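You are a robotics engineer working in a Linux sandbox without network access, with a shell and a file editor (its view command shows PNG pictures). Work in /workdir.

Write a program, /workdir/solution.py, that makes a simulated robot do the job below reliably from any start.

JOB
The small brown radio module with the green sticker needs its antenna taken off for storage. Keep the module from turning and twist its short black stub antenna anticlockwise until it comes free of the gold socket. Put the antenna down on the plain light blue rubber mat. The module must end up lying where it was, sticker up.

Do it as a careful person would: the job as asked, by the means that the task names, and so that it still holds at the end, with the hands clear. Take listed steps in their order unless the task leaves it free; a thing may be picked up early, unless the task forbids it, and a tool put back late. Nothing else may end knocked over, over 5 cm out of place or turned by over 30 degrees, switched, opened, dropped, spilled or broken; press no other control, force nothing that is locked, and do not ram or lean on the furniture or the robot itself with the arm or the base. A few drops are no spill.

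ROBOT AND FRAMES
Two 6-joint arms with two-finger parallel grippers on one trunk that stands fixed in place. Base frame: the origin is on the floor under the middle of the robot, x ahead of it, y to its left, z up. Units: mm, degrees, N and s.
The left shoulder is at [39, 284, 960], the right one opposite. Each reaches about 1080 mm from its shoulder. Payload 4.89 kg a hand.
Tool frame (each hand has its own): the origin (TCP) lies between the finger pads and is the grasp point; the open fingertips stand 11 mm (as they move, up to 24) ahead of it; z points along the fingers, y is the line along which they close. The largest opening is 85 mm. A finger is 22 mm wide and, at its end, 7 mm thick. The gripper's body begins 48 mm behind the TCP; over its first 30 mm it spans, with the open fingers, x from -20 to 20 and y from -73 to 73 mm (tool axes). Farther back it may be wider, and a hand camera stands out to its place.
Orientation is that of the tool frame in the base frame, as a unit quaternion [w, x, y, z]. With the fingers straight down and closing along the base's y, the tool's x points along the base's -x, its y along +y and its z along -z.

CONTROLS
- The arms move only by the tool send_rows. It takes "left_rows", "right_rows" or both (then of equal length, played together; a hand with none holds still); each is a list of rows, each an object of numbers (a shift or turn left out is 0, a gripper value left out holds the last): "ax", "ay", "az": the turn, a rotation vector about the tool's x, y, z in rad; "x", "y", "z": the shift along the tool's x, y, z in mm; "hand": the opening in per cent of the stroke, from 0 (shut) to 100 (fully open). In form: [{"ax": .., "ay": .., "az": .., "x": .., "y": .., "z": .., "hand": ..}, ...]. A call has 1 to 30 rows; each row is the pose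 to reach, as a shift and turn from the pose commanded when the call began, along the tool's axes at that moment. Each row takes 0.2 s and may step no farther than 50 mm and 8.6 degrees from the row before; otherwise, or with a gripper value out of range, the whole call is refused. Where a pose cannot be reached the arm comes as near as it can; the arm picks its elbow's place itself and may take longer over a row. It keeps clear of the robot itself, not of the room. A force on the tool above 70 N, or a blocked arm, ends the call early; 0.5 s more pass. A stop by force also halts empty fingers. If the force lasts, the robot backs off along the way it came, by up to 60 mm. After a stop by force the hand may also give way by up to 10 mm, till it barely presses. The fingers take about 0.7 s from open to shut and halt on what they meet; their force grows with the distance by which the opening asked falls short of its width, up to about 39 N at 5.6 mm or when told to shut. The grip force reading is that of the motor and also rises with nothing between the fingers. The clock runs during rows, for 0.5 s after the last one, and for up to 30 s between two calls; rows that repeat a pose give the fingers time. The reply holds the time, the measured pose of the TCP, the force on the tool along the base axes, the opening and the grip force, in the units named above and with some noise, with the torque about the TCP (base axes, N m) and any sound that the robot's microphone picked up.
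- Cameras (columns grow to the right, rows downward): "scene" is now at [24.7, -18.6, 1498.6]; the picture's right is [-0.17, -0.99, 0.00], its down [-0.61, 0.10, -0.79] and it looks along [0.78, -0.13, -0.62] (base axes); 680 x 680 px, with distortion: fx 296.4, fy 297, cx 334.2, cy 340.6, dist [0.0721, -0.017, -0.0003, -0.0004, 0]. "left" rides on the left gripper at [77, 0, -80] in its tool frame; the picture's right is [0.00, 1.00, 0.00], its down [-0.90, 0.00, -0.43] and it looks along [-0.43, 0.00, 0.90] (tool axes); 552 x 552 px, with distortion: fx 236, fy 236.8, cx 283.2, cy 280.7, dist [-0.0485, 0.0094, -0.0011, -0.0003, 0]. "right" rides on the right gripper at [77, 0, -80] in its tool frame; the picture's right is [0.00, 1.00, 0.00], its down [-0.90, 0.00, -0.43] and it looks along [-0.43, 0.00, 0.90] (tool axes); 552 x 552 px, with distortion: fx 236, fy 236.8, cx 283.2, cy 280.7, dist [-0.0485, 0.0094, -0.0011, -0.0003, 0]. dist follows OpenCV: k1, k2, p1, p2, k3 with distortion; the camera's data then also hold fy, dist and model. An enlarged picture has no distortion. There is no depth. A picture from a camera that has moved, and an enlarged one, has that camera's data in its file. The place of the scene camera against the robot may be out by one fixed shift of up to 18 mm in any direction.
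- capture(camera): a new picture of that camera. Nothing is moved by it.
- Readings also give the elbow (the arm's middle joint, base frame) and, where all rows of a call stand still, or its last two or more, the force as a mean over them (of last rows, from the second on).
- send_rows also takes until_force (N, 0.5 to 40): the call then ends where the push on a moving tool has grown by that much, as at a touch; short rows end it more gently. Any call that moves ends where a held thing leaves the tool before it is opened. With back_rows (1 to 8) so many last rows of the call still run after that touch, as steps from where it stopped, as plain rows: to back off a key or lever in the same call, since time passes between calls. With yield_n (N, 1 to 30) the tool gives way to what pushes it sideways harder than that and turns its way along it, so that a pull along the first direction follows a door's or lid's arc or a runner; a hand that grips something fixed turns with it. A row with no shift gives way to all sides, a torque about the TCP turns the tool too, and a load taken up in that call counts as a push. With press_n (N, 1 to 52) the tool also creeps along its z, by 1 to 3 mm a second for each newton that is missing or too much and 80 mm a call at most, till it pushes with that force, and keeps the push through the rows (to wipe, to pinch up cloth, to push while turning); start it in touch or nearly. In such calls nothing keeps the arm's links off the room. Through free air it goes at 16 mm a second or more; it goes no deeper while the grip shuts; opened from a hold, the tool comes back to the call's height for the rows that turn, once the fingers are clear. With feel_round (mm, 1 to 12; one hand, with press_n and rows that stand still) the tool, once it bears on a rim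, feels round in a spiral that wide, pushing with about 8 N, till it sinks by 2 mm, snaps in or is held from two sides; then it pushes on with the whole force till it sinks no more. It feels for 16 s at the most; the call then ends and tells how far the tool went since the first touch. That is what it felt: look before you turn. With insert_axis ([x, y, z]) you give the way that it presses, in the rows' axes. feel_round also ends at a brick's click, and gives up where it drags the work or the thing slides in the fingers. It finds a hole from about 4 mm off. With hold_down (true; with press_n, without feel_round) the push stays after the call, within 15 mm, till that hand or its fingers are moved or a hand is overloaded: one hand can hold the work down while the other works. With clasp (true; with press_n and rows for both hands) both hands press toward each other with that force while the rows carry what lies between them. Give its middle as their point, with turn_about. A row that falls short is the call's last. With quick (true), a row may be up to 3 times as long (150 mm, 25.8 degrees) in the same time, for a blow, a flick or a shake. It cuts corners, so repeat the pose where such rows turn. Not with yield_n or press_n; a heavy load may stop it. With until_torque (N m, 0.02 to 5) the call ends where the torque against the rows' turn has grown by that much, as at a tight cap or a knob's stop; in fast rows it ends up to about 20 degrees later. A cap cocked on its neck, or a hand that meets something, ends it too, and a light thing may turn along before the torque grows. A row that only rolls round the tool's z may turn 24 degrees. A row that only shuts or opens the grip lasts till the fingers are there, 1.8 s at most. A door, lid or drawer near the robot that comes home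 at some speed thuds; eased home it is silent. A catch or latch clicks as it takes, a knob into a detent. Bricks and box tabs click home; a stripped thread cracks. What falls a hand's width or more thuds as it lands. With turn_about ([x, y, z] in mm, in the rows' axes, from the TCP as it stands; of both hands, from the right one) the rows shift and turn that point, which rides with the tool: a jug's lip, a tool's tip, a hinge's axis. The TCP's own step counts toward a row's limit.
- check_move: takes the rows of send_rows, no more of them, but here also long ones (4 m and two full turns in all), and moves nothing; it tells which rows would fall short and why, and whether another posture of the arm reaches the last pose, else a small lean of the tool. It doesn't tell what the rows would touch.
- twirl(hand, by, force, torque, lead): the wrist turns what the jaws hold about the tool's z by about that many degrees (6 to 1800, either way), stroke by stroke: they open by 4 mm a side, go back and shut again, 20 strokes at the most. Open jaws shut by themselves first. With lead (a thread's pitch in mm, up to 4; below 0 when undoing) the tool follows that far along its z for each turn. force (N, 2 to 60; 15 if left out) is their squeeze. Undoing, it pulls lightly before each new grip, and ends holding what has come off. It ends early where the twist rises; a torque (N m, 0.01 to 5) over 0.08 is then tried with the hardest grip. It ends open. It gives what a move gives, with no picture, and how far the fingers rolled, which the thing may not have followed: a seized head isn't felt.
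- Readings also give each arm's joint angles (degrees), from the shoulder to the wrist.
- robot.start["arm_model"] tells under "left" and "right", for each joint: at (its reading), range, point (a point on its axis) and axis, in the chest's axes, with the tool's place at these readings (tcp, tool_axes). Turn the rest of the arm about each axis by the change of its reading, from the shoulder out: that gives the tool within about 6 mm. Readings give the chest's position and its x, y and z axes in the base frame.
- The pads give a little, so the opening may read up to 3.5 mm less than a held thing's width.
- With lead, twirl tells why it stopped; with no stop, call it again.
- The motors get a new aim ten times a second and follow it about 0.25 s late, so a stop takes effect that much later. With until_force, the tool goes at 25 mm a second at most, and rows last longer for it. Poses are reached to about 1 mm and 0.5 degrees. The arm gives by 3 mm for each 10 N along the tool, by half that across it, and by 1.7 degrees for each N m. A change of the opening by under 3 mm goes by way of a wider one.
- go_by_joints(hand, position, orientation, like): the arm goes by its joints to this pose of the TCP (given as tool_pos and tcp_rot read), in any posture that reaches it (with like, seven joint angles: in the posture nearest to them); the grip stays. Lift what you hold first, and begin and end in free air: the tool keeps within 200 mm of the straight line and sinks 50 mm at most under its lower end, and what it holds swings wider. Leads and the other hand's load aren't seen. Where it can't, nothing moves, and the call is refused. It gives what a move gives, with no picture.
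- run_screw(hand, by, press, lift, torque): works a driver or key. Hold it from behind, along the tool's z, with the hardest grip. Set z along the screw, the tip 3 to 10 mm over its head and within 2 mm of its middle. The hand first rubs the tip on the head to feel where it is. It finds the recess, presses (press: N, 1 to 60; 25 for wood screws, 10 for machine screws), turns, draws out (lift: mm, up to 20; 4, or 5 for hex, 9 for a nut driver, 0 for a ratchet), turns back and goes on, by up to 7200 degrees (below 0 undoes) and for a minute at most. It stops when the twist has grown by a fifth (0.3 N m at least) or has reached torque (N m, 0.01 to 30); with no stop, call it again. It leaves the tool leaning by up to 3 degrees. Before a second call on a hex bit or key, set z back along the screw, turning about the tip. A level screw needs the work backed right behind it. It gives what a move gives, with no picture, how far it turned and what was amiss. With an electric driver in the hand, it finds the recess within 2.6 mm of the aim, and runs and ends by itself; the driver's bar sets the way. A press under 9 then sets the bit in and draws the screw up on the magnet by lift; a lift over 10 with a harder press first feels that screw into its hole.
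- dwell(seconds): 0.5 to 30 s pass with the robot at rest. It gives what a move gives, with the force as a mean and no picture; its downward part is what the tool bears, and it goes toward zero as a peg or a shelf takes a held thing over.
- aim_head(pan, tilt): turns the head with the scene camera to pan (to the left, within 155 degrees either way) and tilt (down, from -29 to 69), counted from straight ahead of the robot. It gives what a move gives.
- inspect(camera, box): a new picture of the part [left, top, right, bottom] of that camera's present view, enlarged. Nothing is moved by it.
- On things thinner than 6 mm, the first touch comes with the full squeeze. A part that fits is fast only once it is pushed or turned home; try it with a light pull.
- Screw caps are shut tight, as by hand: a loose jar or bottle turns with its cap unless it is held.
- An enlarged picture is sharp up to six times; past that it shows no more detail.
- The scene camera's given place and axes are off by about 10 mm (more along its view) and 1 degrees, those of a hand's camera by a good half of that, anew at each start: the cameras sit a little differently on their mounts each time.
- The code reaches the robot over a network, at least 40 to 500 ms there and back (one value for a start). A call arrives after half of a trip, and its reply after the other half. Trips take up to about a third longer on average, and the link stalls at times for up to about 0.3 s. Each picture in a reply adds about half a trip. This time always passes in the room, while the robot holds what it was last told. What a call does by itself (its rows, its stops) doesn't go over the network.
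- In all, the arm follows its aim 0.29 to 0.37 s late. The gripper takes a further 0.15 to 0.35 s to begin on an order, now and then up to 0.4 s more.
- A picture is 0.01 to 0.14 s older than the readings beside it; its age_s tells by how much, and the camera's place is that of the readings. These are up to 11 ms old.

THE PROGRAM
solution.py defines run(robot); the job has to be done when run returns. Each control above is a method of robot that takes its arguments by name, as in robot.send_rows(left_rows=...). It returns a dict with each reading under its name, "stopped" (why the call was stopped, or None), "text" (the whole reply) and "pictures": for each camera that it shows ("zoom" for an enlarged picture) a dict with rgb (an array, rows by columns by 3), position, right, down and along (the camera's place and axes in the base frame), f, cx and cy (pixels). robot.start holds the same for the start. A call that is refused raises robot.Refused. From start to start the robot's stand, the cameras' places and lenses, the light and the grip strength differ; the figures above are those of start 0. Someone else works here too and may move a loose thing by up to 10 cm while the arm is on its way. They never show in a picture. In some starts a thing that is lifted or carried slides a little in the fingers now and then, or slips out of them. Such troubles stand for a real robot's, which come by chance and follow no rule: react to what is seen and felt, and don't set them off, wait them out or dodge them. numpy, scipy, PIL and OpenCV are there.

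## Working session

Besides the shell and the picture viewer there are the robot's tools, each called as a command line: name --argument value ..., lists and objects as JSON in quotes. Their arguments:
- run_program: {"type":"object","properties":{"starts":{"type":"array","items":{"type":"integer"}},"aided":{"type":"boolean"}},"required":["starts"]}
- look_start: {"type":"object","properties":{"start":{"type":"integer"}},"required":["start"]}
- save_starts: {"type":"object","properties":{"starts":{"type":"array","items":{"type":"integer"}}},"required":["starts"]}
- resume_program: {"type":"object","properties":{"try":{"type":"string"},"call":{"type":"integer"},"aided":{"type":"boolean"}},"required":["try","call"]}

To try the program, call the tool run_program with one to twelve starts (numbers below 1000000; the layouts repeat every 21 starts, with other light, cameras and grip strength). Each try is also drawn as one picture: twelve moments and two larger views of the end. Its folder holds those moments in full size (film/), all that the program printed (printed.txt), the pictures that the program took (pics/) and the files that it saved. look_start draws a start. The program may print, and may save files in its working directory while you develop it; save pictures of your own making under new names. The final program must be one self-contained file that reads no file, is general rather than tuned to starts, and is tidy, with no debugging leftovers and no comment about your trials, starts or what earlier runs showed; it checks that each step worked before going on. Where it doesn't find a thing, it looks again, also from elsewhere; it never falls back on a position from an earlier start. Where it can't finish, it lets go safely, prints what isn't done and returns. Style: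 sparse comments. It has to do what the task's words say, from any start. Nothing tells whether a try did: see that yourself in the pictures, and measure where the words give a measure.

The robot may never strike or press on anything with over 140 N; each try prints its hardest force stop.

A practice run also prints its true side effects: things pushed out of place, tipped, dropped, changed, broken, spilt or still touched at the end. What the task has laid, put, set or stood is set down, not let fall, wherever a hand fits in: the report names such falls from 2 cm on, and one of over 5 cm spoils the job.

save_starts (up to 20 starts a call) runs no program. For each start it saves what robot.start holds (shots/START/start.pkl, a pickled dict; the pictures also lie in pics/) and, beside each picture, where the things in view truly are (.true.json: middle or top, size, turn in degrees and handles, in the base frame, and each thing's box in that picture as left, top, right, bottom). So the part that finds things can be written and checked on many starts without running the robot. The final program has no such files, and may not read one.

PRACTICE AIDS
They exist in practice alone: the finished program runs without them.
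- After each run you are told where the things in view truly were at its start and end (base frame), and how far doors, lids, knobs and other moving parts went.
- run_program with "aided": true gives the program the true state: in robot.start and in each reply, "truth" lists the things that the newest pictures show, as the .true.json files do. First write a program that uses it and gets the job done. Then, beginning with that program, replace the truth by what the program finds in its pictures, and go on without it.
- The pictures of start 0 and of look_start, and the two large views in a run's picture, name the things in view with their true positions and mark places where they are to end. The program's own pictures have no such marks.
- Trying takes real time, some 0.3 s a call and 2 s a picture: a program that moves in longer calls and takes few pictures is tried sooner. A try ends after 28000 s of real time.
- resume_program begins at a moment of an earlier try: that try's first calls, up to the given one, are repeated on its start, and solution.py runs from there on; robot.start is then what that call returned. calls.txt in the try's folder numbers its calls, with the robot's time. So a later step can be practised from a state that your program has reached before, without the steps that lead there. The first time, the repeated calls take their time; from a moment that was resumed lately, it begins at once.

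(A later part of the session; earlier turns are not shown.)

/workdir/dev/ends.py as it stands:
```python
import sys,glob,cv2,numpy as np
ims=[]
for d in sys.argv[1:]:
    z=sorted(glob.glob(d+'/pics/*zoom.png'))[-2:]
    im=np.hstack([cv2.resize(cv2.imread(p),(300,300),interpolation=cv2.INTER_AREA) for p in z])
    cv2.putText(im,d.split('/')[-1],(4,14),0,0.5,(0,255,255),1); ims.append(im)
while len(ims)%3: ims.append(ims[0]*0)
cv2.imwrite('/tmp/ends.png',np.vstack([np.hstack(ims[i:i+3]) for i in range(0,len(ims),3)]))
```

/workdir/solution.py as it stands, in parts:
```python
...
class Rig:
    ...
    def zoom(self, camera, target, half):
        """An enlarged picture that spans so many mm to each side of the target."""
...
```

run_program --starts '[25,26,27,28,29,30,31,32,33,34,35,36]'

```text
start 25: the program ran to its end; ended at 216 s after 105 calls; force stops 0; side effects: none; picture: runs/030_start25/film.png
truly, at the start (base frame, mm): radio module middle [741.0, 180.0, 805.0], turned 0.0 degrees; stub antenna middle [757.0, 171.0, 832.0], turned 0.0 degrees; blue repair board middle [740.0, -300.0, 801.0], turned -90.0 degrees; flux pen middle [826.0, -86.0, 806.0], turned -88.0 degrees; blue heat mat middle [900.0, -85.0, 801.0], turned -90.0 degrees
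truly, at the end (base frame, mm): radio module middle [741.0, 179.0, 805.0], turned 1.0 degrees
truly, parts that move: soldering station switch turns from -12 (shut) to 12 (open) degrees: -12 at the start, -12 to -12 on the way, -12 at the end
Done.

start 26: the program ran to its end; ended at 192 s after 114 calls; force stops 0; side effects: none; picture: runs/030_start26/film.png
truly, at the start (base frame, mm): radio module middle [791.0, 130.0, 805.0], turned 0.0 degrees; blue repair board middle [790.0, -350.0, 801.0], turned -90.0 degrees; stub antenna middle [807.0, 121.0, 832.0], turned 0.0 degrees; flux pen middle [876.0, -136.0, 806.0], turned -88.0 degrees; purple pasted board middle [965.0, -460.0, 801.0], turned -78.0 degrees; blue heat mat middle [950.0, -135.0, 801.0], turned -90.0 degrees; soldering iron cord middle [1007.0, -303.0, 807.0]
truly, at the end (base frame, mm): radio module middle [791.0, 129.0, 805.0], turned 1.0 degrees
truly, parts that move: soldering station switch turns from -12 (shut) to 12 (open) degrees: -12 at the start, -12 to -12 on the way, -12 at the end
Done.

start 27: the program ran to its end; ended at 184 s after 111 calls; force stops 0; side effects: none; picture: runs/030_start27/film.png
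truly, at the start (base frame, mm): radio module middle [791.0, 80.0, 805.0], turned 0.0 degrees; blue repair board middle [790.0, -400.0, 801.0], turned -90.0 degrees; coin cell marked C middle [915.0, 428.0, 802.0], turned 30.0 degrees; coin cell marked B middle [903.0, 464.0, 802.0], turned 30.0 degrees; stub antenna middle [807.0, 71.0, 832.0], turned 0.0 degrees; flux pen middle [876.0, -185.0, 806.0], turned -88.0 degrees; mini USB plug middle [1046.0, 274.0, 811.0], turned -178.0 degrees; purple pasted board middle [965.0, -510.0, 801.0], turned -78.0 degrees; bronze pocket drive middle [1020.0, 490.0, 804.0], turned -78.0 degrees; soldering iron cord middle [1008.0, -353.0, 807.0]; blue heat mat middle [950.0, -185.0, 801.0], turned -90.0 degrees; dark red radio development board middle [1048.0, 205.0, 808.0], turned 2.0 degrees; coin cell tester middle [940.0, 620.0, 811.0], turned -90.0 degrees; tester contact arm middle [949.0, 644.0, 834.0], turned to -40.0 degrees (shut -40.0, open 0.0); black USB lead middle [1096.0, 356.0, 818.0]
truly, at the end (base frame, mm): radio module middle [792.0, 79.0, 805.0], turned 2.0 degrees
truly, parts that move: tester contact arm turns from -40 (shut) to 0 (open) degrees: -40 at the start, -40 to -40 on the way, -40 at the end; soldering station switch turns from -12 (shut) to 12 (open) degrees: -12 at the start, -12 to -12 on the way, -12 at the end; yellow pairing button slides from 0 (shut) to 1 (open) mm: -0 at the start, -0 to -0 on the way, -0 at the end
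Done.

start 28: the program ran to its end; ended at 187 s after 108 calls; force stops 0; side effects: none; picture: runs/030_start28/film.png
truly, at the start (base frame, mm): radio module middle [741.0, 180.0, 805.0], turned 0.0 degrees; blue repair board middle [740.0, -300.0, 801.0], turned -90.0 degrees; stub antenna middle [757.0, 171.0, 832.0], turned 0.0 degrees; coin cell marked C middle [865.0, 528.0, 802.0], turned 30.0 degrees; coin cell marked B middle [853.0, 564.0, 802.0], turned 30.0 degrees; coin cell marked A middle [865.0, 600.0, 802.0], turned 30.0 degrees; flux pen middle [826.0, -86.0, 806.0], turned -88.0 degrees; mini USB plug middle [996.0, 374.0, 811.0], turned -178.0 degrees; purple pasted board middle [915.0, -410.0, 801.0], turned -78.0 degrees; soldering iron cord middle [957.0, -253.0, 807.0]; dark red radio development board middle [998.0, 304.0, 808.0], turned 2.0 degrees; bronze pocket drive middle [970.0, 590.0, 804.0], turned -78.0 degrees; blue heat mat middle [900.0, -85.0, 801.0], turned -90.0 degrees; coin cell tester middle [890.0, 720.0, 811.0], turned -90.0 degrees
truly, at the end (base frame, mm): radio module middle [741.0, 180.0, 805.0], turned 1.0 degrees
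truly, parts that move: soldering station switch turns from -12 (shut) to 12 (open) degrees: -12 at the start, -12 to -12 on the way, -12 at the end
Done.

start 29: the program ran to its end; ended at 202 s after 109 calls; force stops 0; side effects: none; picture: runs/030_start29/film.png
truly, at the start (base frame, mm): radio module middle [791.0, 130.0, 805.0], turned 0.0 degrees; stub antenna middle [807.0, 121.0, 832.0], turned 0.0 degrees; blue repair board middle [790.0, -350.0, 801.0], turned -90.0 degrees; flux pen middle [876.0, -136.0, 806.0], turned -88.0 degrees; blue heat mat middle [950.0, -135.0, 801.0], turned -90.0 degrees
truly, at the end (base frame, mm): radio module middle [791.0, 129.0, 805.0], turned 1.0 degrees
truly, parts that move: soldering station switch turns from -12 (shut) to 12 (open) degrees: -12 at the start, -12 to -12 on the way, -12 at the end
Done.

start 30: the program ran to its end; ended at 234 s after 112 calls; force stops 0; side effects: none; picture: runs/030_start30/film.png
truly, at the start (base frame, mm): radio module middle [791.0, 80.0, 805.0], turned 0.0 degrees; blue repair board middle [790.0, -400.0, 801.0], turned -90.0 degrees; flux pen middle [876.0, -186.0, 806.0], turned -88.0 degrees; stub antenna middle [807.0, 71.0, 832.0], turned 0.0 degrees; blue heat mat middle [950.0, -185.0, 801.0], turned -90.0 degrees; flux brush middle [931.0, -54.0, 806.0], turned -10.0 degrees; soldering iron cord middle [1007.0, -353.0, 807.0]
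truly, at the end (base frame, mm): radio module middle [792.0, 79.0, 805.0], turned 1.0 degrees
truly, parts that move: fume fan switch turns from -12 (shut) to 12 (open) degrees: -12 at the start, -12 to -12 on the way, -12 at the end; soldering station switch turns from -12 (shut) to 12 (open) degrees: -12 at the start, -12 to -12 on the way, -12 at the end; inner whip antenna turns from 0 (shut) to 90 (open) degrees: 87.9 at the start, 87.9 to 87.9 on the way, 87.9 at the end
Done.

start 31: the program ran to its end; ended at 354 s after 176 calls; force stops 0; side effects: none; picture: runs/030_start31/film.png
truly, at the start (base frame, mm): radio module middle [741.0, 180.0, 805.0], turned 0.0 degrees; stub antenna middle [757.0, 171.0, 832.0], turned 0.0 degrees; blue repair board middle [740.0, -300.0, 801.0], turned -90.0 degrees; flux pen middle [826.0, -86.0, 806.0], turned -88.0 degrees; blue heat mat middle [900.0, -85.0, 801.0], turned -90.0 degrees; coin cell marked C middle [865.0, 528.0, 802.0], turned 30.0 degrees; coin cell marked B middle [853.0, 564.0, 802.0], turned 30.0 degrees; flux brush middle [881.0, 46.0, 806.0], turned -10.0 degrees; coin cell marked A middle [865.0, 600.0, 802.0], turned 30.0 degrees; mini USB plug middle [996.0, 374.0, 811.0], turned -178.0 degrees; dark red radio development board middle [998.0, 304.0, 808.0], turned 2.0 degrees; soldering iron cord middle [957.0, -253.0, 807.0]
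truly, at the end (base frame, mm): radio module middle [740.0, 180.0, 805.0], turned 0.0 degrees
truly, parts that move: soldering station switch turns from -12 (shut) to 12 (open) degrees: -12 at the start, -12 to -12 on the way, -12 at the end
Done.

start 32: the program ran to its end; ended at 196 s after 107 calls; force stops 0; side effects: none; picture: runs/030_start32/film.png
truly, at the start (base frame, mm): radio module middle [791.0, 130.0, 805.0], turned 0.0 degrees; blue repair board middle [790.0, -350.0, 801.0], turned -90.0 degrees; stub antenna middle [807.0, 121.0, 832.0], turned 0.0 degrees; flux pen middle [876.0, -136.0, 806.0], turned -88.0 degrees; purple pasted board middle [965.0, -460.0, 801.0], turned -78.0 degrees; soldering iron cord middle [1007.0, -303.0, 807.0]; blue heat mat middle [950.0, -135.0, 801.0], turned -90.0 degrees; solder reel middle [1045.0, -445.0, 813.0], turned -70.0 degrees; TARE key middle [911.0, -653.0, 822.0], slid to -0.0 (shut 0.0, open 2.0)
truly, at the end (base frame, mm): radio module middle [791.0, 130.0, 805.0], turned -1.0 degrees
truly, parts that move: TARE key slides from 0 (shut) to 2 (open) mm: -0 at the start, -0 to -0 on the way, -0 at the end; soldering station switch turns from -12 (shut) to 12 (open) degrees: -12 at the start, -12 to -12 on the way, -12 at the end
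Done.

start 33: the program ran to its end; ended at 314 s after 165 calls; force stops 0; side effects: none; picture: runs/030_start33/film.png
truly, at the start (base frame, mm): radio module middle [791.0, 80.0, 805.0], turned 0.0 degrees; stub antenna middle [807.0, 71.0, 832.0], turned 0.0 degrees; blue repair board middle [790.0, -400.0, 801.0], turned -90.0 degrees; flux pen middle [876.0, -186.0, 806.0], turned -88.0 degrees; blue heat mat middle [950.0, -185.0, 801.0], turned -90.0 degrees; flux brush middle [931.0, -54.0, 806.0], turned -10.0 degrees
truly, at the end (base frame, mm): radio module middle [792.0, 78.0, 805.0], turned 4.0 degrees
truly, parts that move: soldering station switch turns from -12 (shut) to 12 (open) degrees: -12 at the start, -12 to -12 on the way, -12 at the end
Done.

start 34: the program ran to its end; ended at 213 s after 122 calls; force stops 0; side effects: none; picture: runs/030_start34/film.png
truly, at the start (base frame, mm): radio module middle [741.0, 180.0, 805.0], turned 0.0 degrees; stub antenna middle [757.0, 171.0, 832.0], turned 0.0 degrees; blue repair board middle [740.0, -300.0, 801.0], turned -90.0 degrees; flux pen middle [826.0, -86.0, 806.0], turned -88.0 degrees; flux brush middle [881.0, 46.0, 806.0], turned -10.0 degrees; coin cell marked B middle [853.0, 564.0, 802.0], turned 30.0 degrees; dark red radio development board middle [998.0, 304.0, 808.0], turned 2.0 degrees
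truly, at the end (base frame, mm): radio module middle [741.0, 180.0, 805.0], turned 0.0 degrees
truly, parts that move: inner whip antenna turns from 0 (shut) to 90 (open) degrees: 87.9 at the start, 87.9 to 87.9 on the way, 87.9 at the end; inner antenna swivel turns from 0 (shut) to 100 (open) degrees: -0 at the start, -0 to -0 on the way, -0 at the end; soldering station switch turns from -12 (shut) to 12 (open) degrees: -12 at the start, -12 to -12 on the way, -12 at the end; yellow pairing button slides from 0 (shut) to 1 (open) mm: -0 at the start, -0 to -0 on the way, -0 at the end
Done.

start 35: the program ran to its end; ended at 202 s after 111 calls; force stops 0; side effects: none; picture: runs/030_start35/film.png
truly, at the start (base frame, mm): radio module middle [791.0, 130.0, 805.0], turned 0.0 degrees; stub antenna middle [807.0, 121.0, 832.0], turned 0.0 degrees; blue repair board middle [790.0, -350.0, 801.0], turned -90.0 degrees
truly, at the end (base frame, mm): radio module middle [791.0, 129.0, 805.0], turned 2.0 degrees
truly, parts that move: soldering station switch turns from -12 (shut) to 12 (open) degrees: -12 at the start, -12 to -12 on the way, -12 at the end; fume fan switch turns from -12 (shut) to 12 (open) degrees: -12 at the start, -12 to -12 on the way, -12 at the end
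Done.

start 36: the program ran to its end; ended at 195 s after 112 calls; force stops 0; side effects: none; picture: runs/030_start36/film.png
truly, at the start (base frame, mm): radio module middle [791.0, 130.0, 805.0], turned 0.0 degrees; stub antenna middle [807.0, 121.0, 832.0], turned 0.0 degrees; coin cell marked C middle [915.0, 478.0, 802.0], turned 30.0 degrees; mini USB plug middle [1046.0, 324.0, 811.0], turned -178.0 degrees; dark red radio development board middle [1048.0, 254.0, 808.0], turned 2.0 degrees; blue repair board middle [790.0, -350.0, 801.0], turned -90.0 degrees; bronze pocket drive middle [1020.0, 540.0, 804.0], turned -78.0 degrees; black USB lead middle [1096.0, 405.0, 818.0]; coin cell tester middle [940.0, 670.0, 811.0], turned -90.0 degrees
truly, at the end (base frame, mm): radio module middle [790.0, 129.0, 805.0], turned 0.0 degrees
truly, parts that move: soldering station switch turns from -12 (shut) to 12 (open) degrees: -12 at the start, -12 to -12 on the way, -12 at the end; yellow pairing button slides from 0 (shut) to 1 (open) mm: -0 at the start, -0 to -0 on the way, -0 at the end
Done.
```

```bash
cd /workdir; md5sum solution.py runs/030_start25/solution.py; python3 dev/ends.py runs/030_start*; for n in 31 33 34; do echo -n "$n: "; ls runs/030_start$n/pics/*zoom.png | xargs -n1 basename | cut -c1-3 | tr '\n' ' '; echo; done
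python3 - <<'E'
import glob,cv2,numpy as np
rows=[]
for n in (31,33,34):
    z=sorted(glob.glob(f'/workdir/runs/030_start{n}/pics/*zoom.png'))[10:]
    z=z[0:-1:2][:5]
    ims=[]
    for p in z:
        im=cv2.resize(cv2.imread(p),(340,340),interpolation=cv2.INTER_AREA); cv2.putText(im,f'{n}/'+p.split('/')[-1][:3],(4,14),0,0.5,(0,255,255),1); ims.append(im)
    while len(ims)<5: ims.append(ims[0]*0)
    rows.append(np.hstack(ims))
cv2.imwrite('/tmp/a.png',np.vstack(rows))
E
```

```text
b0be07dea94eefae5d92a1ea59c77430  solution.py
b0be07dea94eefae5d92a1ea59c77430  runs/030_start25/solution.py
31: 007 010 015 019 022 026 033 045 049 053 056 060 067 079 083 086 090 093 099 105 107 113 200 205 210 
33: 008 011 016 020 023 027 034 039 042 047 049 051 065 068 076 081 085 088 092 098 103 105 110 187 191 196 
34: 006 009 014 017 021 024 030 035 037 043 138 141 147 
```

View /tmp/ends.png

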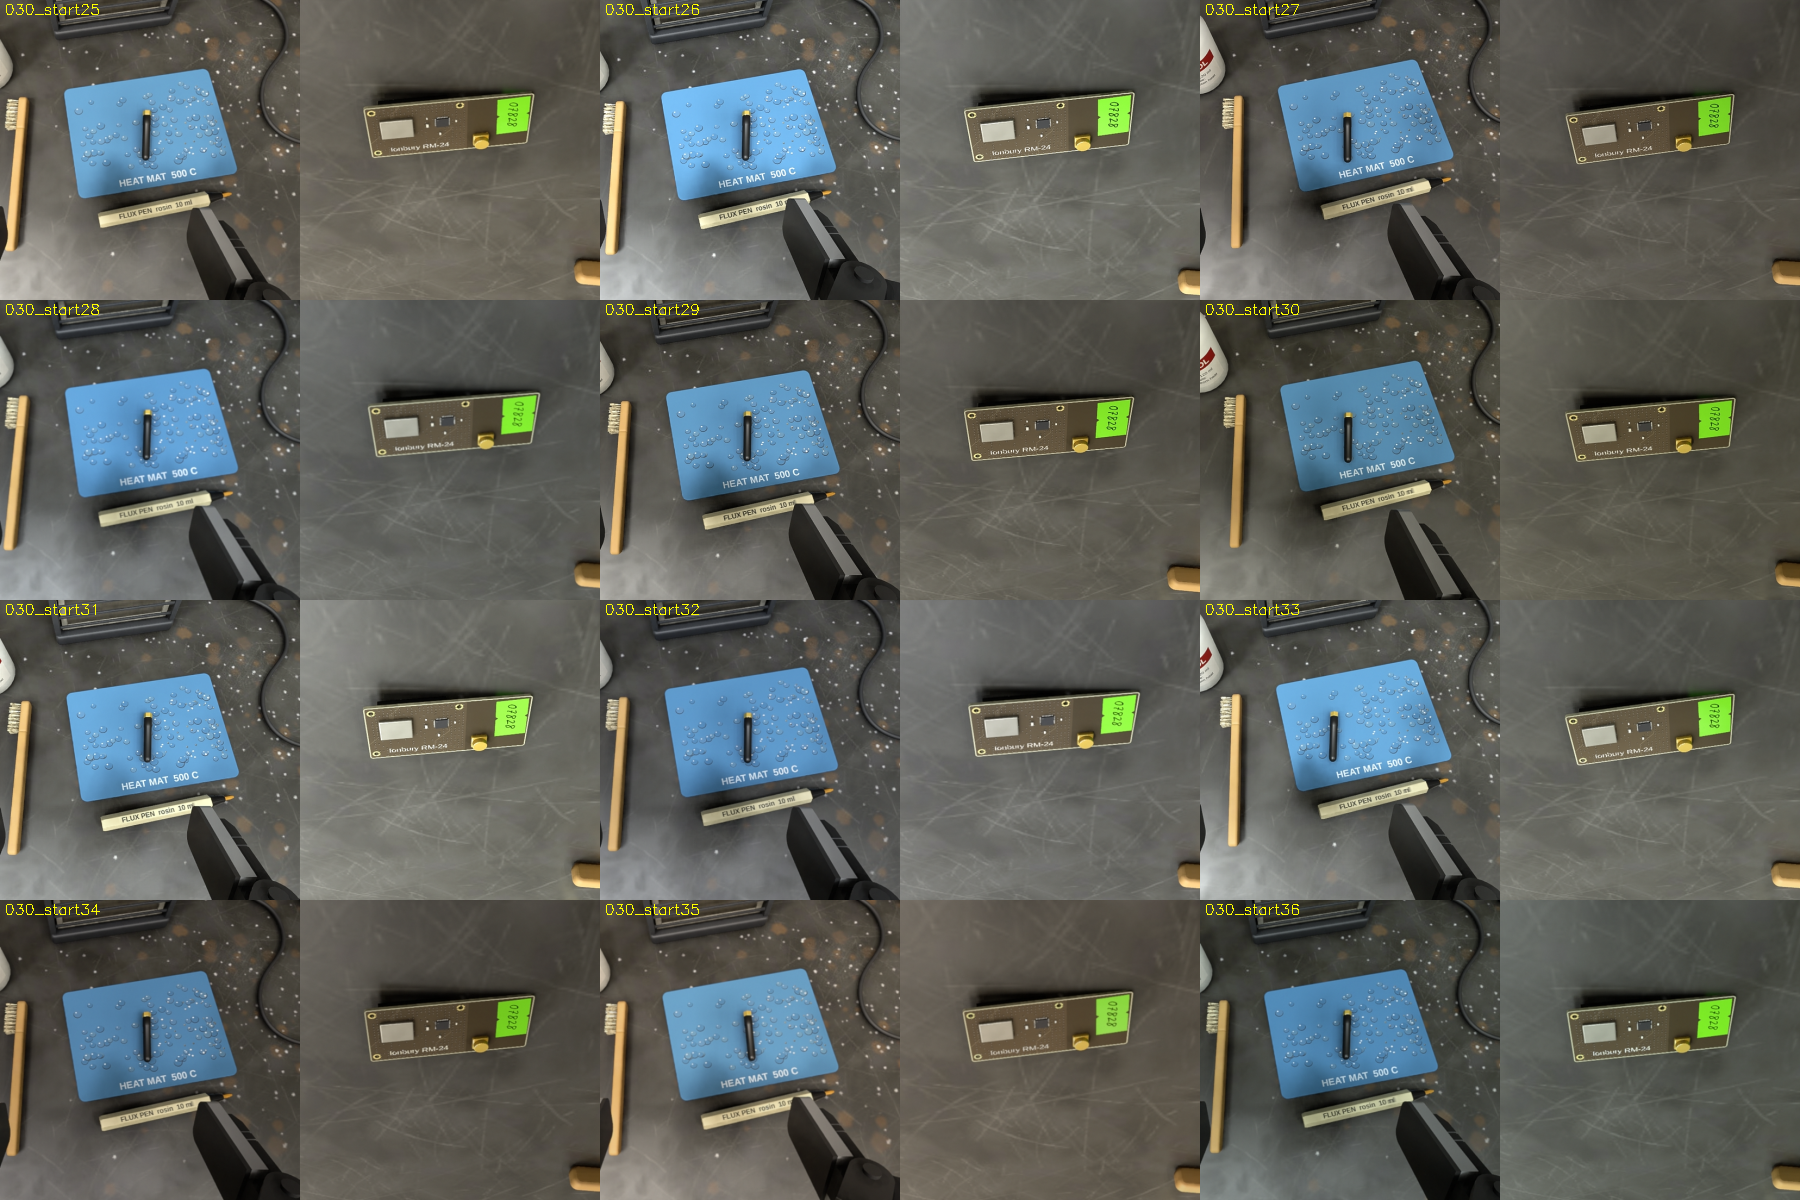

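View /tmp/a.png

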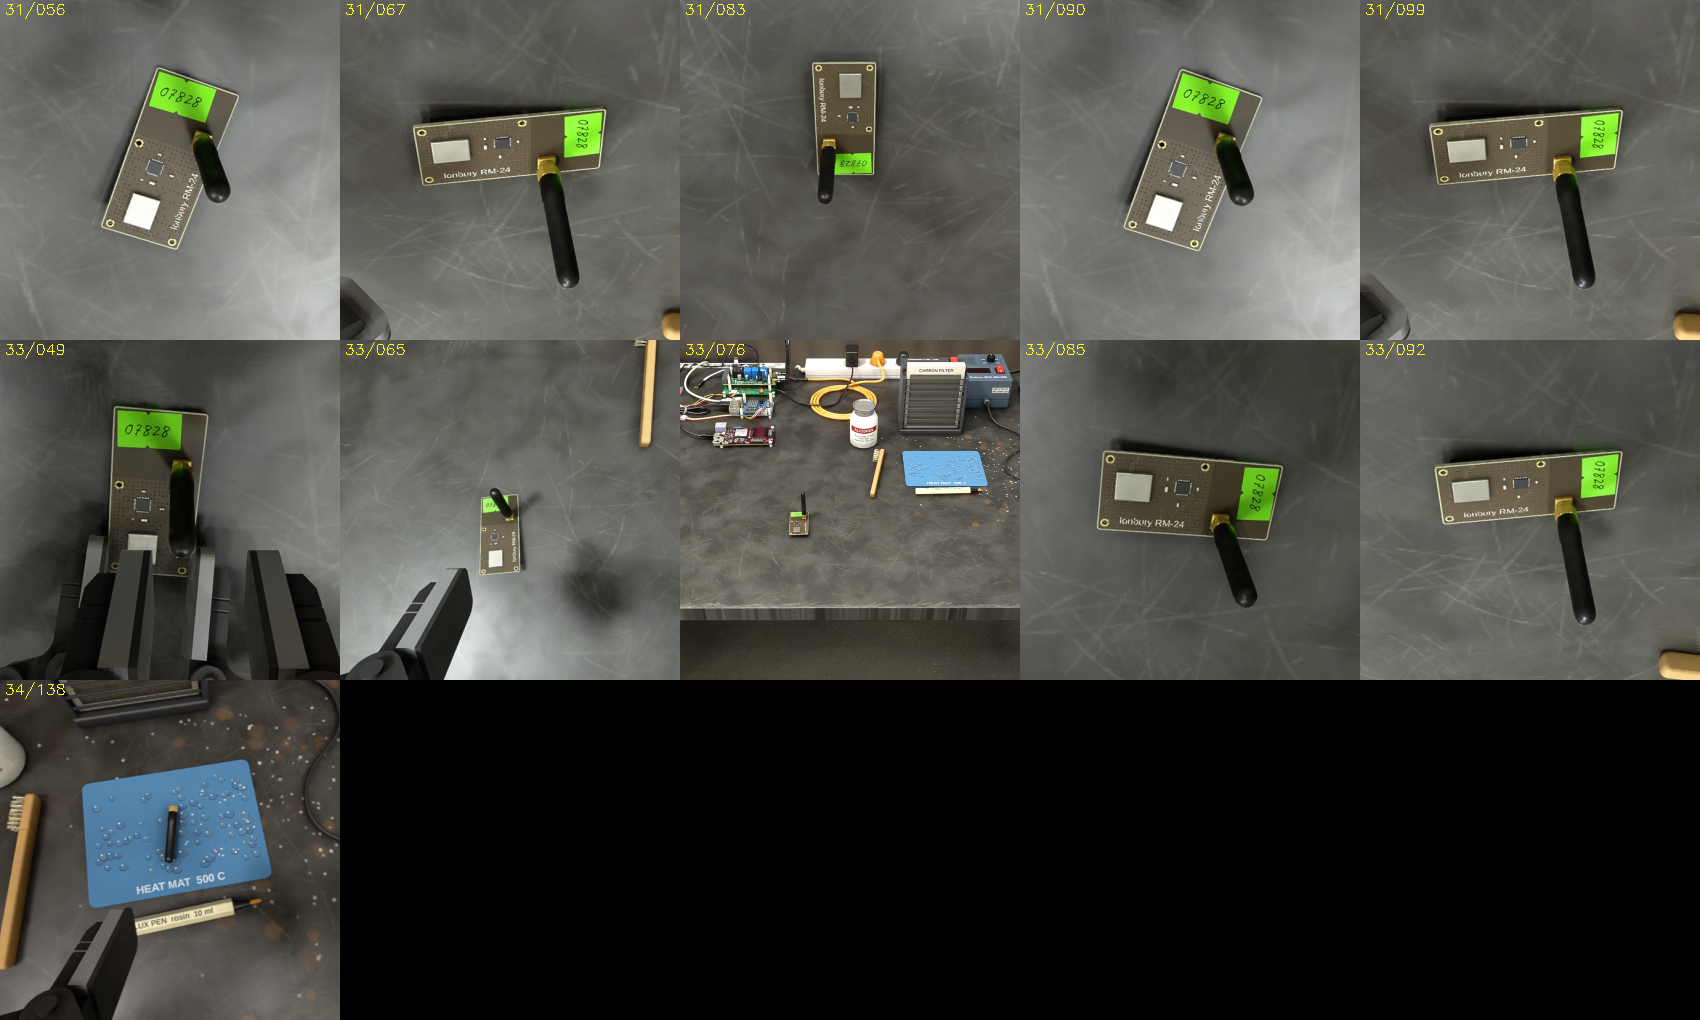

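```bash
cd /workdir && md5sum solution.py && wc -l solution.py && cat solution.py | sed -n 1,330p
```

```text
b0be07dea94eefae5d92a1ea59c77430  solution.py
898 solution.py
"""Unscrew the stub antenna from the radio module and lay it on the light blue mat.

The right hand pinches the module while the left hand turns the antenna off stroke by stroke.
Poses are pairs of a position and a matrix of axes, in the base frame.
"""
import itertools
import math

import cv2
import numpy as np
from scipy import ndimage
from scipy.optimize import least_squares
from scipy.spatial.transform import Rotation

UP = np.array([0.0, 0.0, 1.0])
AXES = ("right", "down", "along")
SIDE = {"left": 1, "right": -1}
BENCH_GUESS = 800.0  # aims the first looks; the height is then measured

# The module in its own frame: origin mid top face, x toward the sticker, z along the antenna.
RIM = np.array([[-32.35, -15.2], [32.35, -15.2], [32.35, 15.2], [-32.35, 15.2]])
STICKER = np.array([[18.95, -7.85], [32.4, -7.3], [31.85, 14.8], [18.3, 14.25]])
SOCKET = np.array([12.65, -8.55, 0.0])
BOARD_WIDTH = 31.0
BOARD_HEIGHT = 5.6  # of the origin over the bench
PITCH = 7.0  # pin headers prop up the end away from the sticker
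ANTENNA_TOP, ANTENNA_LENGTH, ANTENNA_RADIUS = 52.5, 49.0, 3.6
MAT_SIZE = np.array([110.0, 150.0])
FINGER_CORNER = np.array([11.0, 0.0, 22.5])
CARRY_HEIGHT = 30.0

UNDONE = {"off": "the antenna isn't off the module",
          "laid": "the antenna wasn't seen laid on the mat",
          "home": "the module wasn't seen lying in its place"}


class Trouble(Exception):
    pass


def unit(v):
    return v / np.linalg.norm(v, axis=-1, keepdims=True)


def distance(a, b):
    return float(np.linalg.norm(a - b))


def heading(degrees):
    return np.array([math.cos(math.radians(degrees)), math.sin(math.radians(degrees)), 0.0])


def bearing(v):
    return math.degrees(math.atan2(v[1], v[0]))


def turn(vector):
    return Rotation.from_rotvec(vector).as_matrix()


def turn_between(a, b):
    return Rotation.from_matrix(a.T @ b).as_rotvec()


def degrees_between(a, b):
    return math.degrees(np.linalg.norm(turn_between(a, b)))


def tilt_to(z):
    """The least turn that takes straight down to z."""
    cross = np.cross(-UP, z)
    return cross / max(np.linalg.norm(cross), 1e-9) * math.acos(np.clip(-z[2], -1, 1))


def tool_axes(tilt, roll):
    """A tool that points down with its camera toward the bearing roll, and is then tilted."""
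    return turn(tilt) @ np.column_stack([heading(roll), heading(roll - 90), -UP])


def tilt_and_roll(axes):
    tilt = tilt_to(axes[:, 2])
    return tilt, bearing(turn(tilt).T @ axes[:, 0])


def leaning(azimuth, slope, camera_up):
    """A tool that points toward the azimuth, so many degrees below level."""
    return tool_axes(heading(azimuth - 90) * math.radians(90 - slope), azimuth + (0 if camera_up else 180))


def raised(pose, height):
    return pose[0] + height * UP, pose[1]


def drawn_back(pose, length):
    return pose[0] - length * pose[1][:, 2], pose[1]


def antenna_height(axis):
    """Of the antenna's middle over the surface that it touches."""
    rise = np.abs(axis[..., 2])
    return rise * ANTENNA_LENGTH / 2 + (1 - rise ** 2) * ANTENNA_RADIUS


def project(view, points):
    d = np.asarray(points, float) - view["position"]
    depth = np.maximum(d @ view["along"], 1.0)
    x, y = d @ view["right"] / depth, d @ view["down"] / depth
    if view.get("dist") is not None:
        k1, k2, p1, p2, k3 = view["dist"]
        r2 = np.minimum(x * x + y * y, 3.0)
        k = 1 + r2 * (k1 + r2 * (k2 + r2 * k3))
        x, y = (x * k + 2 * p1 * x * y + p2 * (r2 + 2 * x * x),
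                y * k + p1 * (r2 + 2 * y * y) + 2 * p2 * x * y)
    return np.stack([view["cx"] + view["f"] * x, view["cy"] + view.get("fy", view["f"]) * y], -1)


def sample(image, pixels, outside=0.0):
    return ndimage.map_coordinates(image, [pixels[..., 1], pixels[..., 0]], order=1, cval=outside)


def carried(view, shift, axes):
    return dict(view, position=axes @ view["position"] + shift, **{k: axes @ view[k] for k in AXES})


def remounted(view, error):
    """The view with the camera's mounting error (shift, turn; its own axes) taken out."""
    axes = np.column_stack([view[k] for k in AXES])
    return dict(view, position=view["position"] + axes @ error[:3],
                **dict(zip(AXES, (axes @ turn(error[3:])).T)))


def top_view(view, centre, half, step):
    """The picture laid onto the level plane through centre, and the point of each cell."""
    ticks = np.arange(-half, half + step / 2, step)
    points = np.stack(np.meshgrid(ticks, ticks, [0.0], indexing="ij"), -1)[:, :, 0] + centre
    maps = project(view, points).astype(np.float32)
    return cv2.remap(view["rgb"], maps[..., 0], maps[..., 1], cv2.INTER_LINEAR), points


def blobs(mask):
    labels, count = ndimage.label(mask)
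    return [labels == i for i in 1 + np.argsort(-np.bincount(labels.ravel(), minlength=count + 1)[1:])[:12]]


def greenness(rgb):
    r, g, b = np.moveaxis(rgb.astype(np.float32), -1, 0)
    return (g - np.maximum(r, b)) / (g + 25)


def find_stickers(view, centre, half, step):
    """Middles of the bright green patches of the sticker's size, likeliest first."""
    rgb, points = top_view(view, centre, half, step)
    green = greenness(rgb)
    mask = (green > 0.16) & (rgb[..., 1] > 70) & (rgb[..., 0] > rgb[..., 2])
    mask = ndimage.binary_fill_holes(ndimage.binary_closing(mask))
    found = [(np.mean(green[b] * rgb[..., 1][b]) * min(b.sum() * step ** 2, 200), points[b].mean(0))
             for b in blobs(mask) if 50 < b.sum() * step ** 2 < 600]
    return [point for _, point in sorted(found, key=lambda f: -f[0])]


def outline(corners, margin, spacing=1.5):
    """Points along a polygon on the board, and their outward normals."""
    points, normals = [], []
    for a, b in zip(corners, np.roll(corners, -1, 0)):
        length, along = np.linalg.norm(b - a), unit(b - a)
        for s in np.linspace(margin, length - margin, int(length / spacing)):
            points.append([*(a + s * along), 0.0])
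            normals.append([along[1], -along[0], 0.0])
    return np.array(points), np.array(normals)


def antenna_outline(view, pose):
    heights = np.arange(24.0, ANTENNA_TOP - 5, 1.5)[:, None] * UP + SOCKET
    side = unit(np.cross(UP, pose[1].T @ (view["position"] - pose[0]) - SOCKET))
    normals = np.repeat([side, -side], len(heights), 0)
    return np.tile(heights, (2, 1)) + ANTENNA_RADIUS * normals, normals


def edges(view, pose, reach, antenna):
    """Edges seen near those of the model: model points, pixels, normals (mm per pixel)."""
    grey = np.log(view["rgb"].mean(2) + 8.0)
    pale = np.log(view["rgb"].min(2) + 20.0)
    parts = [(pale, *outline(RIM, 2.0)), (-2 * greenness(view["rgb"]), *outline(STICKER, 1.5))]
    if antenna:
        parts.append((grey, *antenna_outline(view, pose)))
    offsets = np.arange(-reach - 0.3, reach + 0.31, 0.05)
    found = []
    for image, points, normals in parts:
        def seen(p):
            return project(view, p @ pose[1].T + pose[0])
        tangent = seen(points + np.cross(UP, normals) if image is not grey else points + UP) - seen(points)
        tangent /= np.linalg.norm(tangent, axis=1, keepdims=True)
        pixels = seen(points[:, None] + offsets[:, None] * normals[:, None])
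        profile = sum(sample(image, pixels + k * tangent[:, None]) for k in (-1.5, 0, 1.5)) / 3
        rise = ndimage.gaussian_filter1d(profile, 2.5, axis=1, order=1, mode="nearest") / 0.05
        best = np.argmax(rise * (1 - 0.5 * (offsets / offsets[-1]) ** 2), 1)
        rows = np.arange(len(points))
        good = (rise[rows, best] > 0.25) & (np.abs(offsets[best]) < reach)
        scale = np.linalg.norm(pose[0] - view["position"]) / view["f"]
        found.append((points[good], pixels[rows, best][good], scale * tangent[good][:, ::-1] * [1, -1]))
    return [np.concatenate(f) for f in zip(*found)]


def misfit(view, pose, found):
    points, pixels, normals = found
    return np.sum((project(view, points @ pose[1].T + pose[0]) - pixels) * normals, 1)


def fit(views, found, pose, error, calibrate=False):
    """The module's pose, and if asked the camera's mounting error, that best explain the edges."""
    def state(x):
        return (pose[0] + x[:3], pose[1] @ turn(np.radians(x[3:6]))), \
            error + np.r_[x[6:9], np.radians(x[9:])] if calibrate else error

    def residuals(x):
        now, mount = state(x)
        spread = np.repeat([30.0, 8.0, 8.0, 1.0], 3)[:len(x)]
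        return np.concatenate([misfit(remounted(v, mount), now, f) for v, f in zip(views, found)] + [0.1 * x / spread])

    x = np.zeros(12 if calibrate else 6)
    for tolerance in (1.0, 0.15):
        x = least_squares(residuals, x, loss="cauchy", f_scale=tolerance, max_nfev=25).x
    return state(x)


def follow(view, pose, error, antenna):
    """Refine a near pose in one view; also gives the edges and the share of the outline that agrees."""
    true_view = remounted(view, error)
    for reach in (2.5, 1.5, 0.8, 0.5):
        found = edges(true_view, pose, reach, antenna and reach < 2)
        if len(found[0]) < 30:
            return pose, found, 0.0
        pose, _ = fit([view], [found], pose, error)
    agree = (np.abs(misfit(true_view, pose, found)) < 0.15) & (found[0][:, 2] == 0)
    return pose, found, agree.sum() / (len(outline(RIM, 2.0)[0]) + len(outline(STICKER, 1.5)[0]))


def find_module(view, centre, error, antenna=True):
    """The module's pose in a close view and the edges that show it, or None."""
    true_view = remounted(view, error)
    pale = np.log(view["rgb"].min(2) + 20.0)
    blur = 0.6 * view["f"] / np.linalg.norm(centre - view["position"])
    ridges = np.clip(cv2.GaussianBlur(pale, (0, 0), blur) - cv2.GaussianBlur(pale, (0, 0), 3 * blur), -0.05, 0.1)
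    rim, middle = outline(RIM * 1.015, 2.0, 3.0)[0], np.r_[STICKER.mean(0), 0.0]
    shifts = np.array([[x, y, z] for x in range(-2, 3) for y in range(-2, 3) for z in (-3, 0, 3)], float)
    for sticker in find_stickers(true_view, centre, 160, 0.7)[:2]:
        ray = (sticker - true_view["position"]) / (sticker - true_view["position"])[2]
        origins = sticker + shifts * [1, 1, 0] + 3 * shifts[:, 2:] * ray
        guesses = []
        for yaw in range(0, 360, 2):
            axes = turn(math.radians(yaw) * UP) @ turn([0, math.radians(PITCH), 0])
            scores = sample(ridges, project(true_view, origins[:, None] + (rim - middle) @ axes.T)).mean(1)
            guesses.append((scores.max(), origins[scores.argmax()] - axes @ middle, axes))
        for _, *guess in sorted(guesses, key=lambda g: -g[0])[:3]:
            pose, found, share = follow(view, guess, error, antenna)
            if share > 0.55:
                return pose, found
    return None


def find_mat(view, centre, half, least_fill):
    """The pose of the light blue rectangle of the mat's size (x along its short side), or None."""
    step = half / 150
    rgb, points = top_view(view, centre, half, step)
    r, g, b = np.moveaxis(cv2.GaussianBlur(rgb, (0, 0), 1.0).astype(np.float32), -1, 0)
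    blue = (b - r > 0.22 * (b + 25)) & (g > r + 8) & (b > 60)
    for blob in blobs(ndimage.binary_opening(blue, iterations=2)):
        spots = points[blob][:, :2].astype(np.float32)
        middle, size, angle = cv2.minAreaRect(spots)
        fill = cv2.contourArea(cv2.convexHull(spots)) / max(size[0] * size[1], 1)
        if np.all(np.abs(np.sort(size) / MAT_SIZE - 1) < 0.15) and fill > least_fill:
            return np.array([*middle, centre[2]]), turn(math.radians(angle + 90 * (size[0] > size[1])) * UP)
    return None


def antenna_matcher(view, length):
    """A function that rates antennas (middles, axes from tip to nut) as black bars with a gold end."""
    scale = view["f"] / length
    r, g, b = np.moveaxis(view["rgb"].astype(np.float32), -1, 0)
    matt = ndimage.grey_opening(np.log(np.maximum(np.maximum(r, g), b) + 12), size=int(4.5 * scale) | 1)
    grey = cv2.GaussianBlur(matt - np.median(matt), (0, 0), 0.9 * scale)
    gold = cv2.GaussianBlur((np.minimum(r, 1.3 * g) - b) / (r + 40), (0, 0), 1.2 * scale)

    def match(middles, axes):
        ray = unit(middles - view["position"])
        side = unit(np.cross(axes, ray) + 1e-6)
        onward = np.cross(ray, side)

        def at(image, along, across=0.0, beyond=0.0):
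            return sample(image, project(view, middles + along * axes + across * side + beyond * onward), np.nan)

        stations = (-20, -12, -4, 4, 12)
        body = np.array([(at(grey, s, -2) + at(grey, s, 2)) / 2 for s in stations])
        flanks = np.array([np.minimum(at(grey, s, -6), at(grey, s, 6)) for s in stations]) - body
        tip = at(grey, -21, 0, -5.5) - at(grey, -21, 0, -1.5)
        nut = at(gold, 21.5) - np.maximum(at(gold, 10), np.minimum(at(gold, 21.5, -9), at(gold, 21.5, 9)) / 2)
        end = at(grey, 21.5, 0, 6) - body[-1]
        nut_shows = np.clip(3 * np.sum(axes * onward, -1) - 1.5, 0, 1)
        signs = np.array([flanks.mean(0) - 0.25, flanks.min(0) - 0.08, -body.mean(0) - 0.2,
                          tip - 0.08, end - 0.15, 2 * nut - 0.25 * nut_shows + 0.1 * (1 - nut_shows)])
        return np.nan_to_num(np.minimum(np.tanh(signs), 10 * signs).mean(0), nan=-9)

    return match, grey


def find_antenna(views, centre, half):
    """Middle and axis of the loose antenna, lying or standing near the centre, as all views show it, or None."""
    matches, greys = zip(*(antenna_matcher(view, distance(view["position"], centre)) for view in views))

    def rate(middles, axes):
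        scores = np.array([match(middles, axes) for match in matches])
        gap = middles[..., 2] - centre[2] - antenna_height(axes)
        stable = (np.abs(axes[..., 2]) < 0.4) | (axes[..., 2] < -0.985)
        return (scores.mean(0) + scores.min(0)) / 2 - np.maximum(0.004 * gap, -0.05 * gap) - ~stable

    random, best = np.random.default_rng(0), (0.32, None)
    for axes, lift in itertools.product((np.array([heading(a) for a in range(0, 360, 8)]), -UP[None]), (1, 8)):
        tops = [top_view(dict(view, rgb=grey), centre + (antenna_height(axes[0]) + lift) * UP, half, 1.5)
                for view, grey in zip(views, greys)]
        dark = np.all([(top < -0.1) & (ndimage.grey_closing(top, size=15) - top > 0.15) for top, _ in tops], 0)
        if not dark.any():
            continue
        tries = np.stack(np.broadcast_arrays(tops[0][1][dark][:, None], axes), 2).reshape(-1, 2, 3)
        for spread in np.geomspace(4, 0.3, 12):
            scores = rate(tries[:, 0], tries[:, 1])
            found = tries[scores.argmax()]
            tries = found + spread * random.normal(size=(1500, 2, 3)) * [[1], [0.04]]
            tries[:, 1], tries[0] = unit(tries[:, 1]), found
        if scores.max() > best[0]:
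            best = scores.max(), tuple(found)
```

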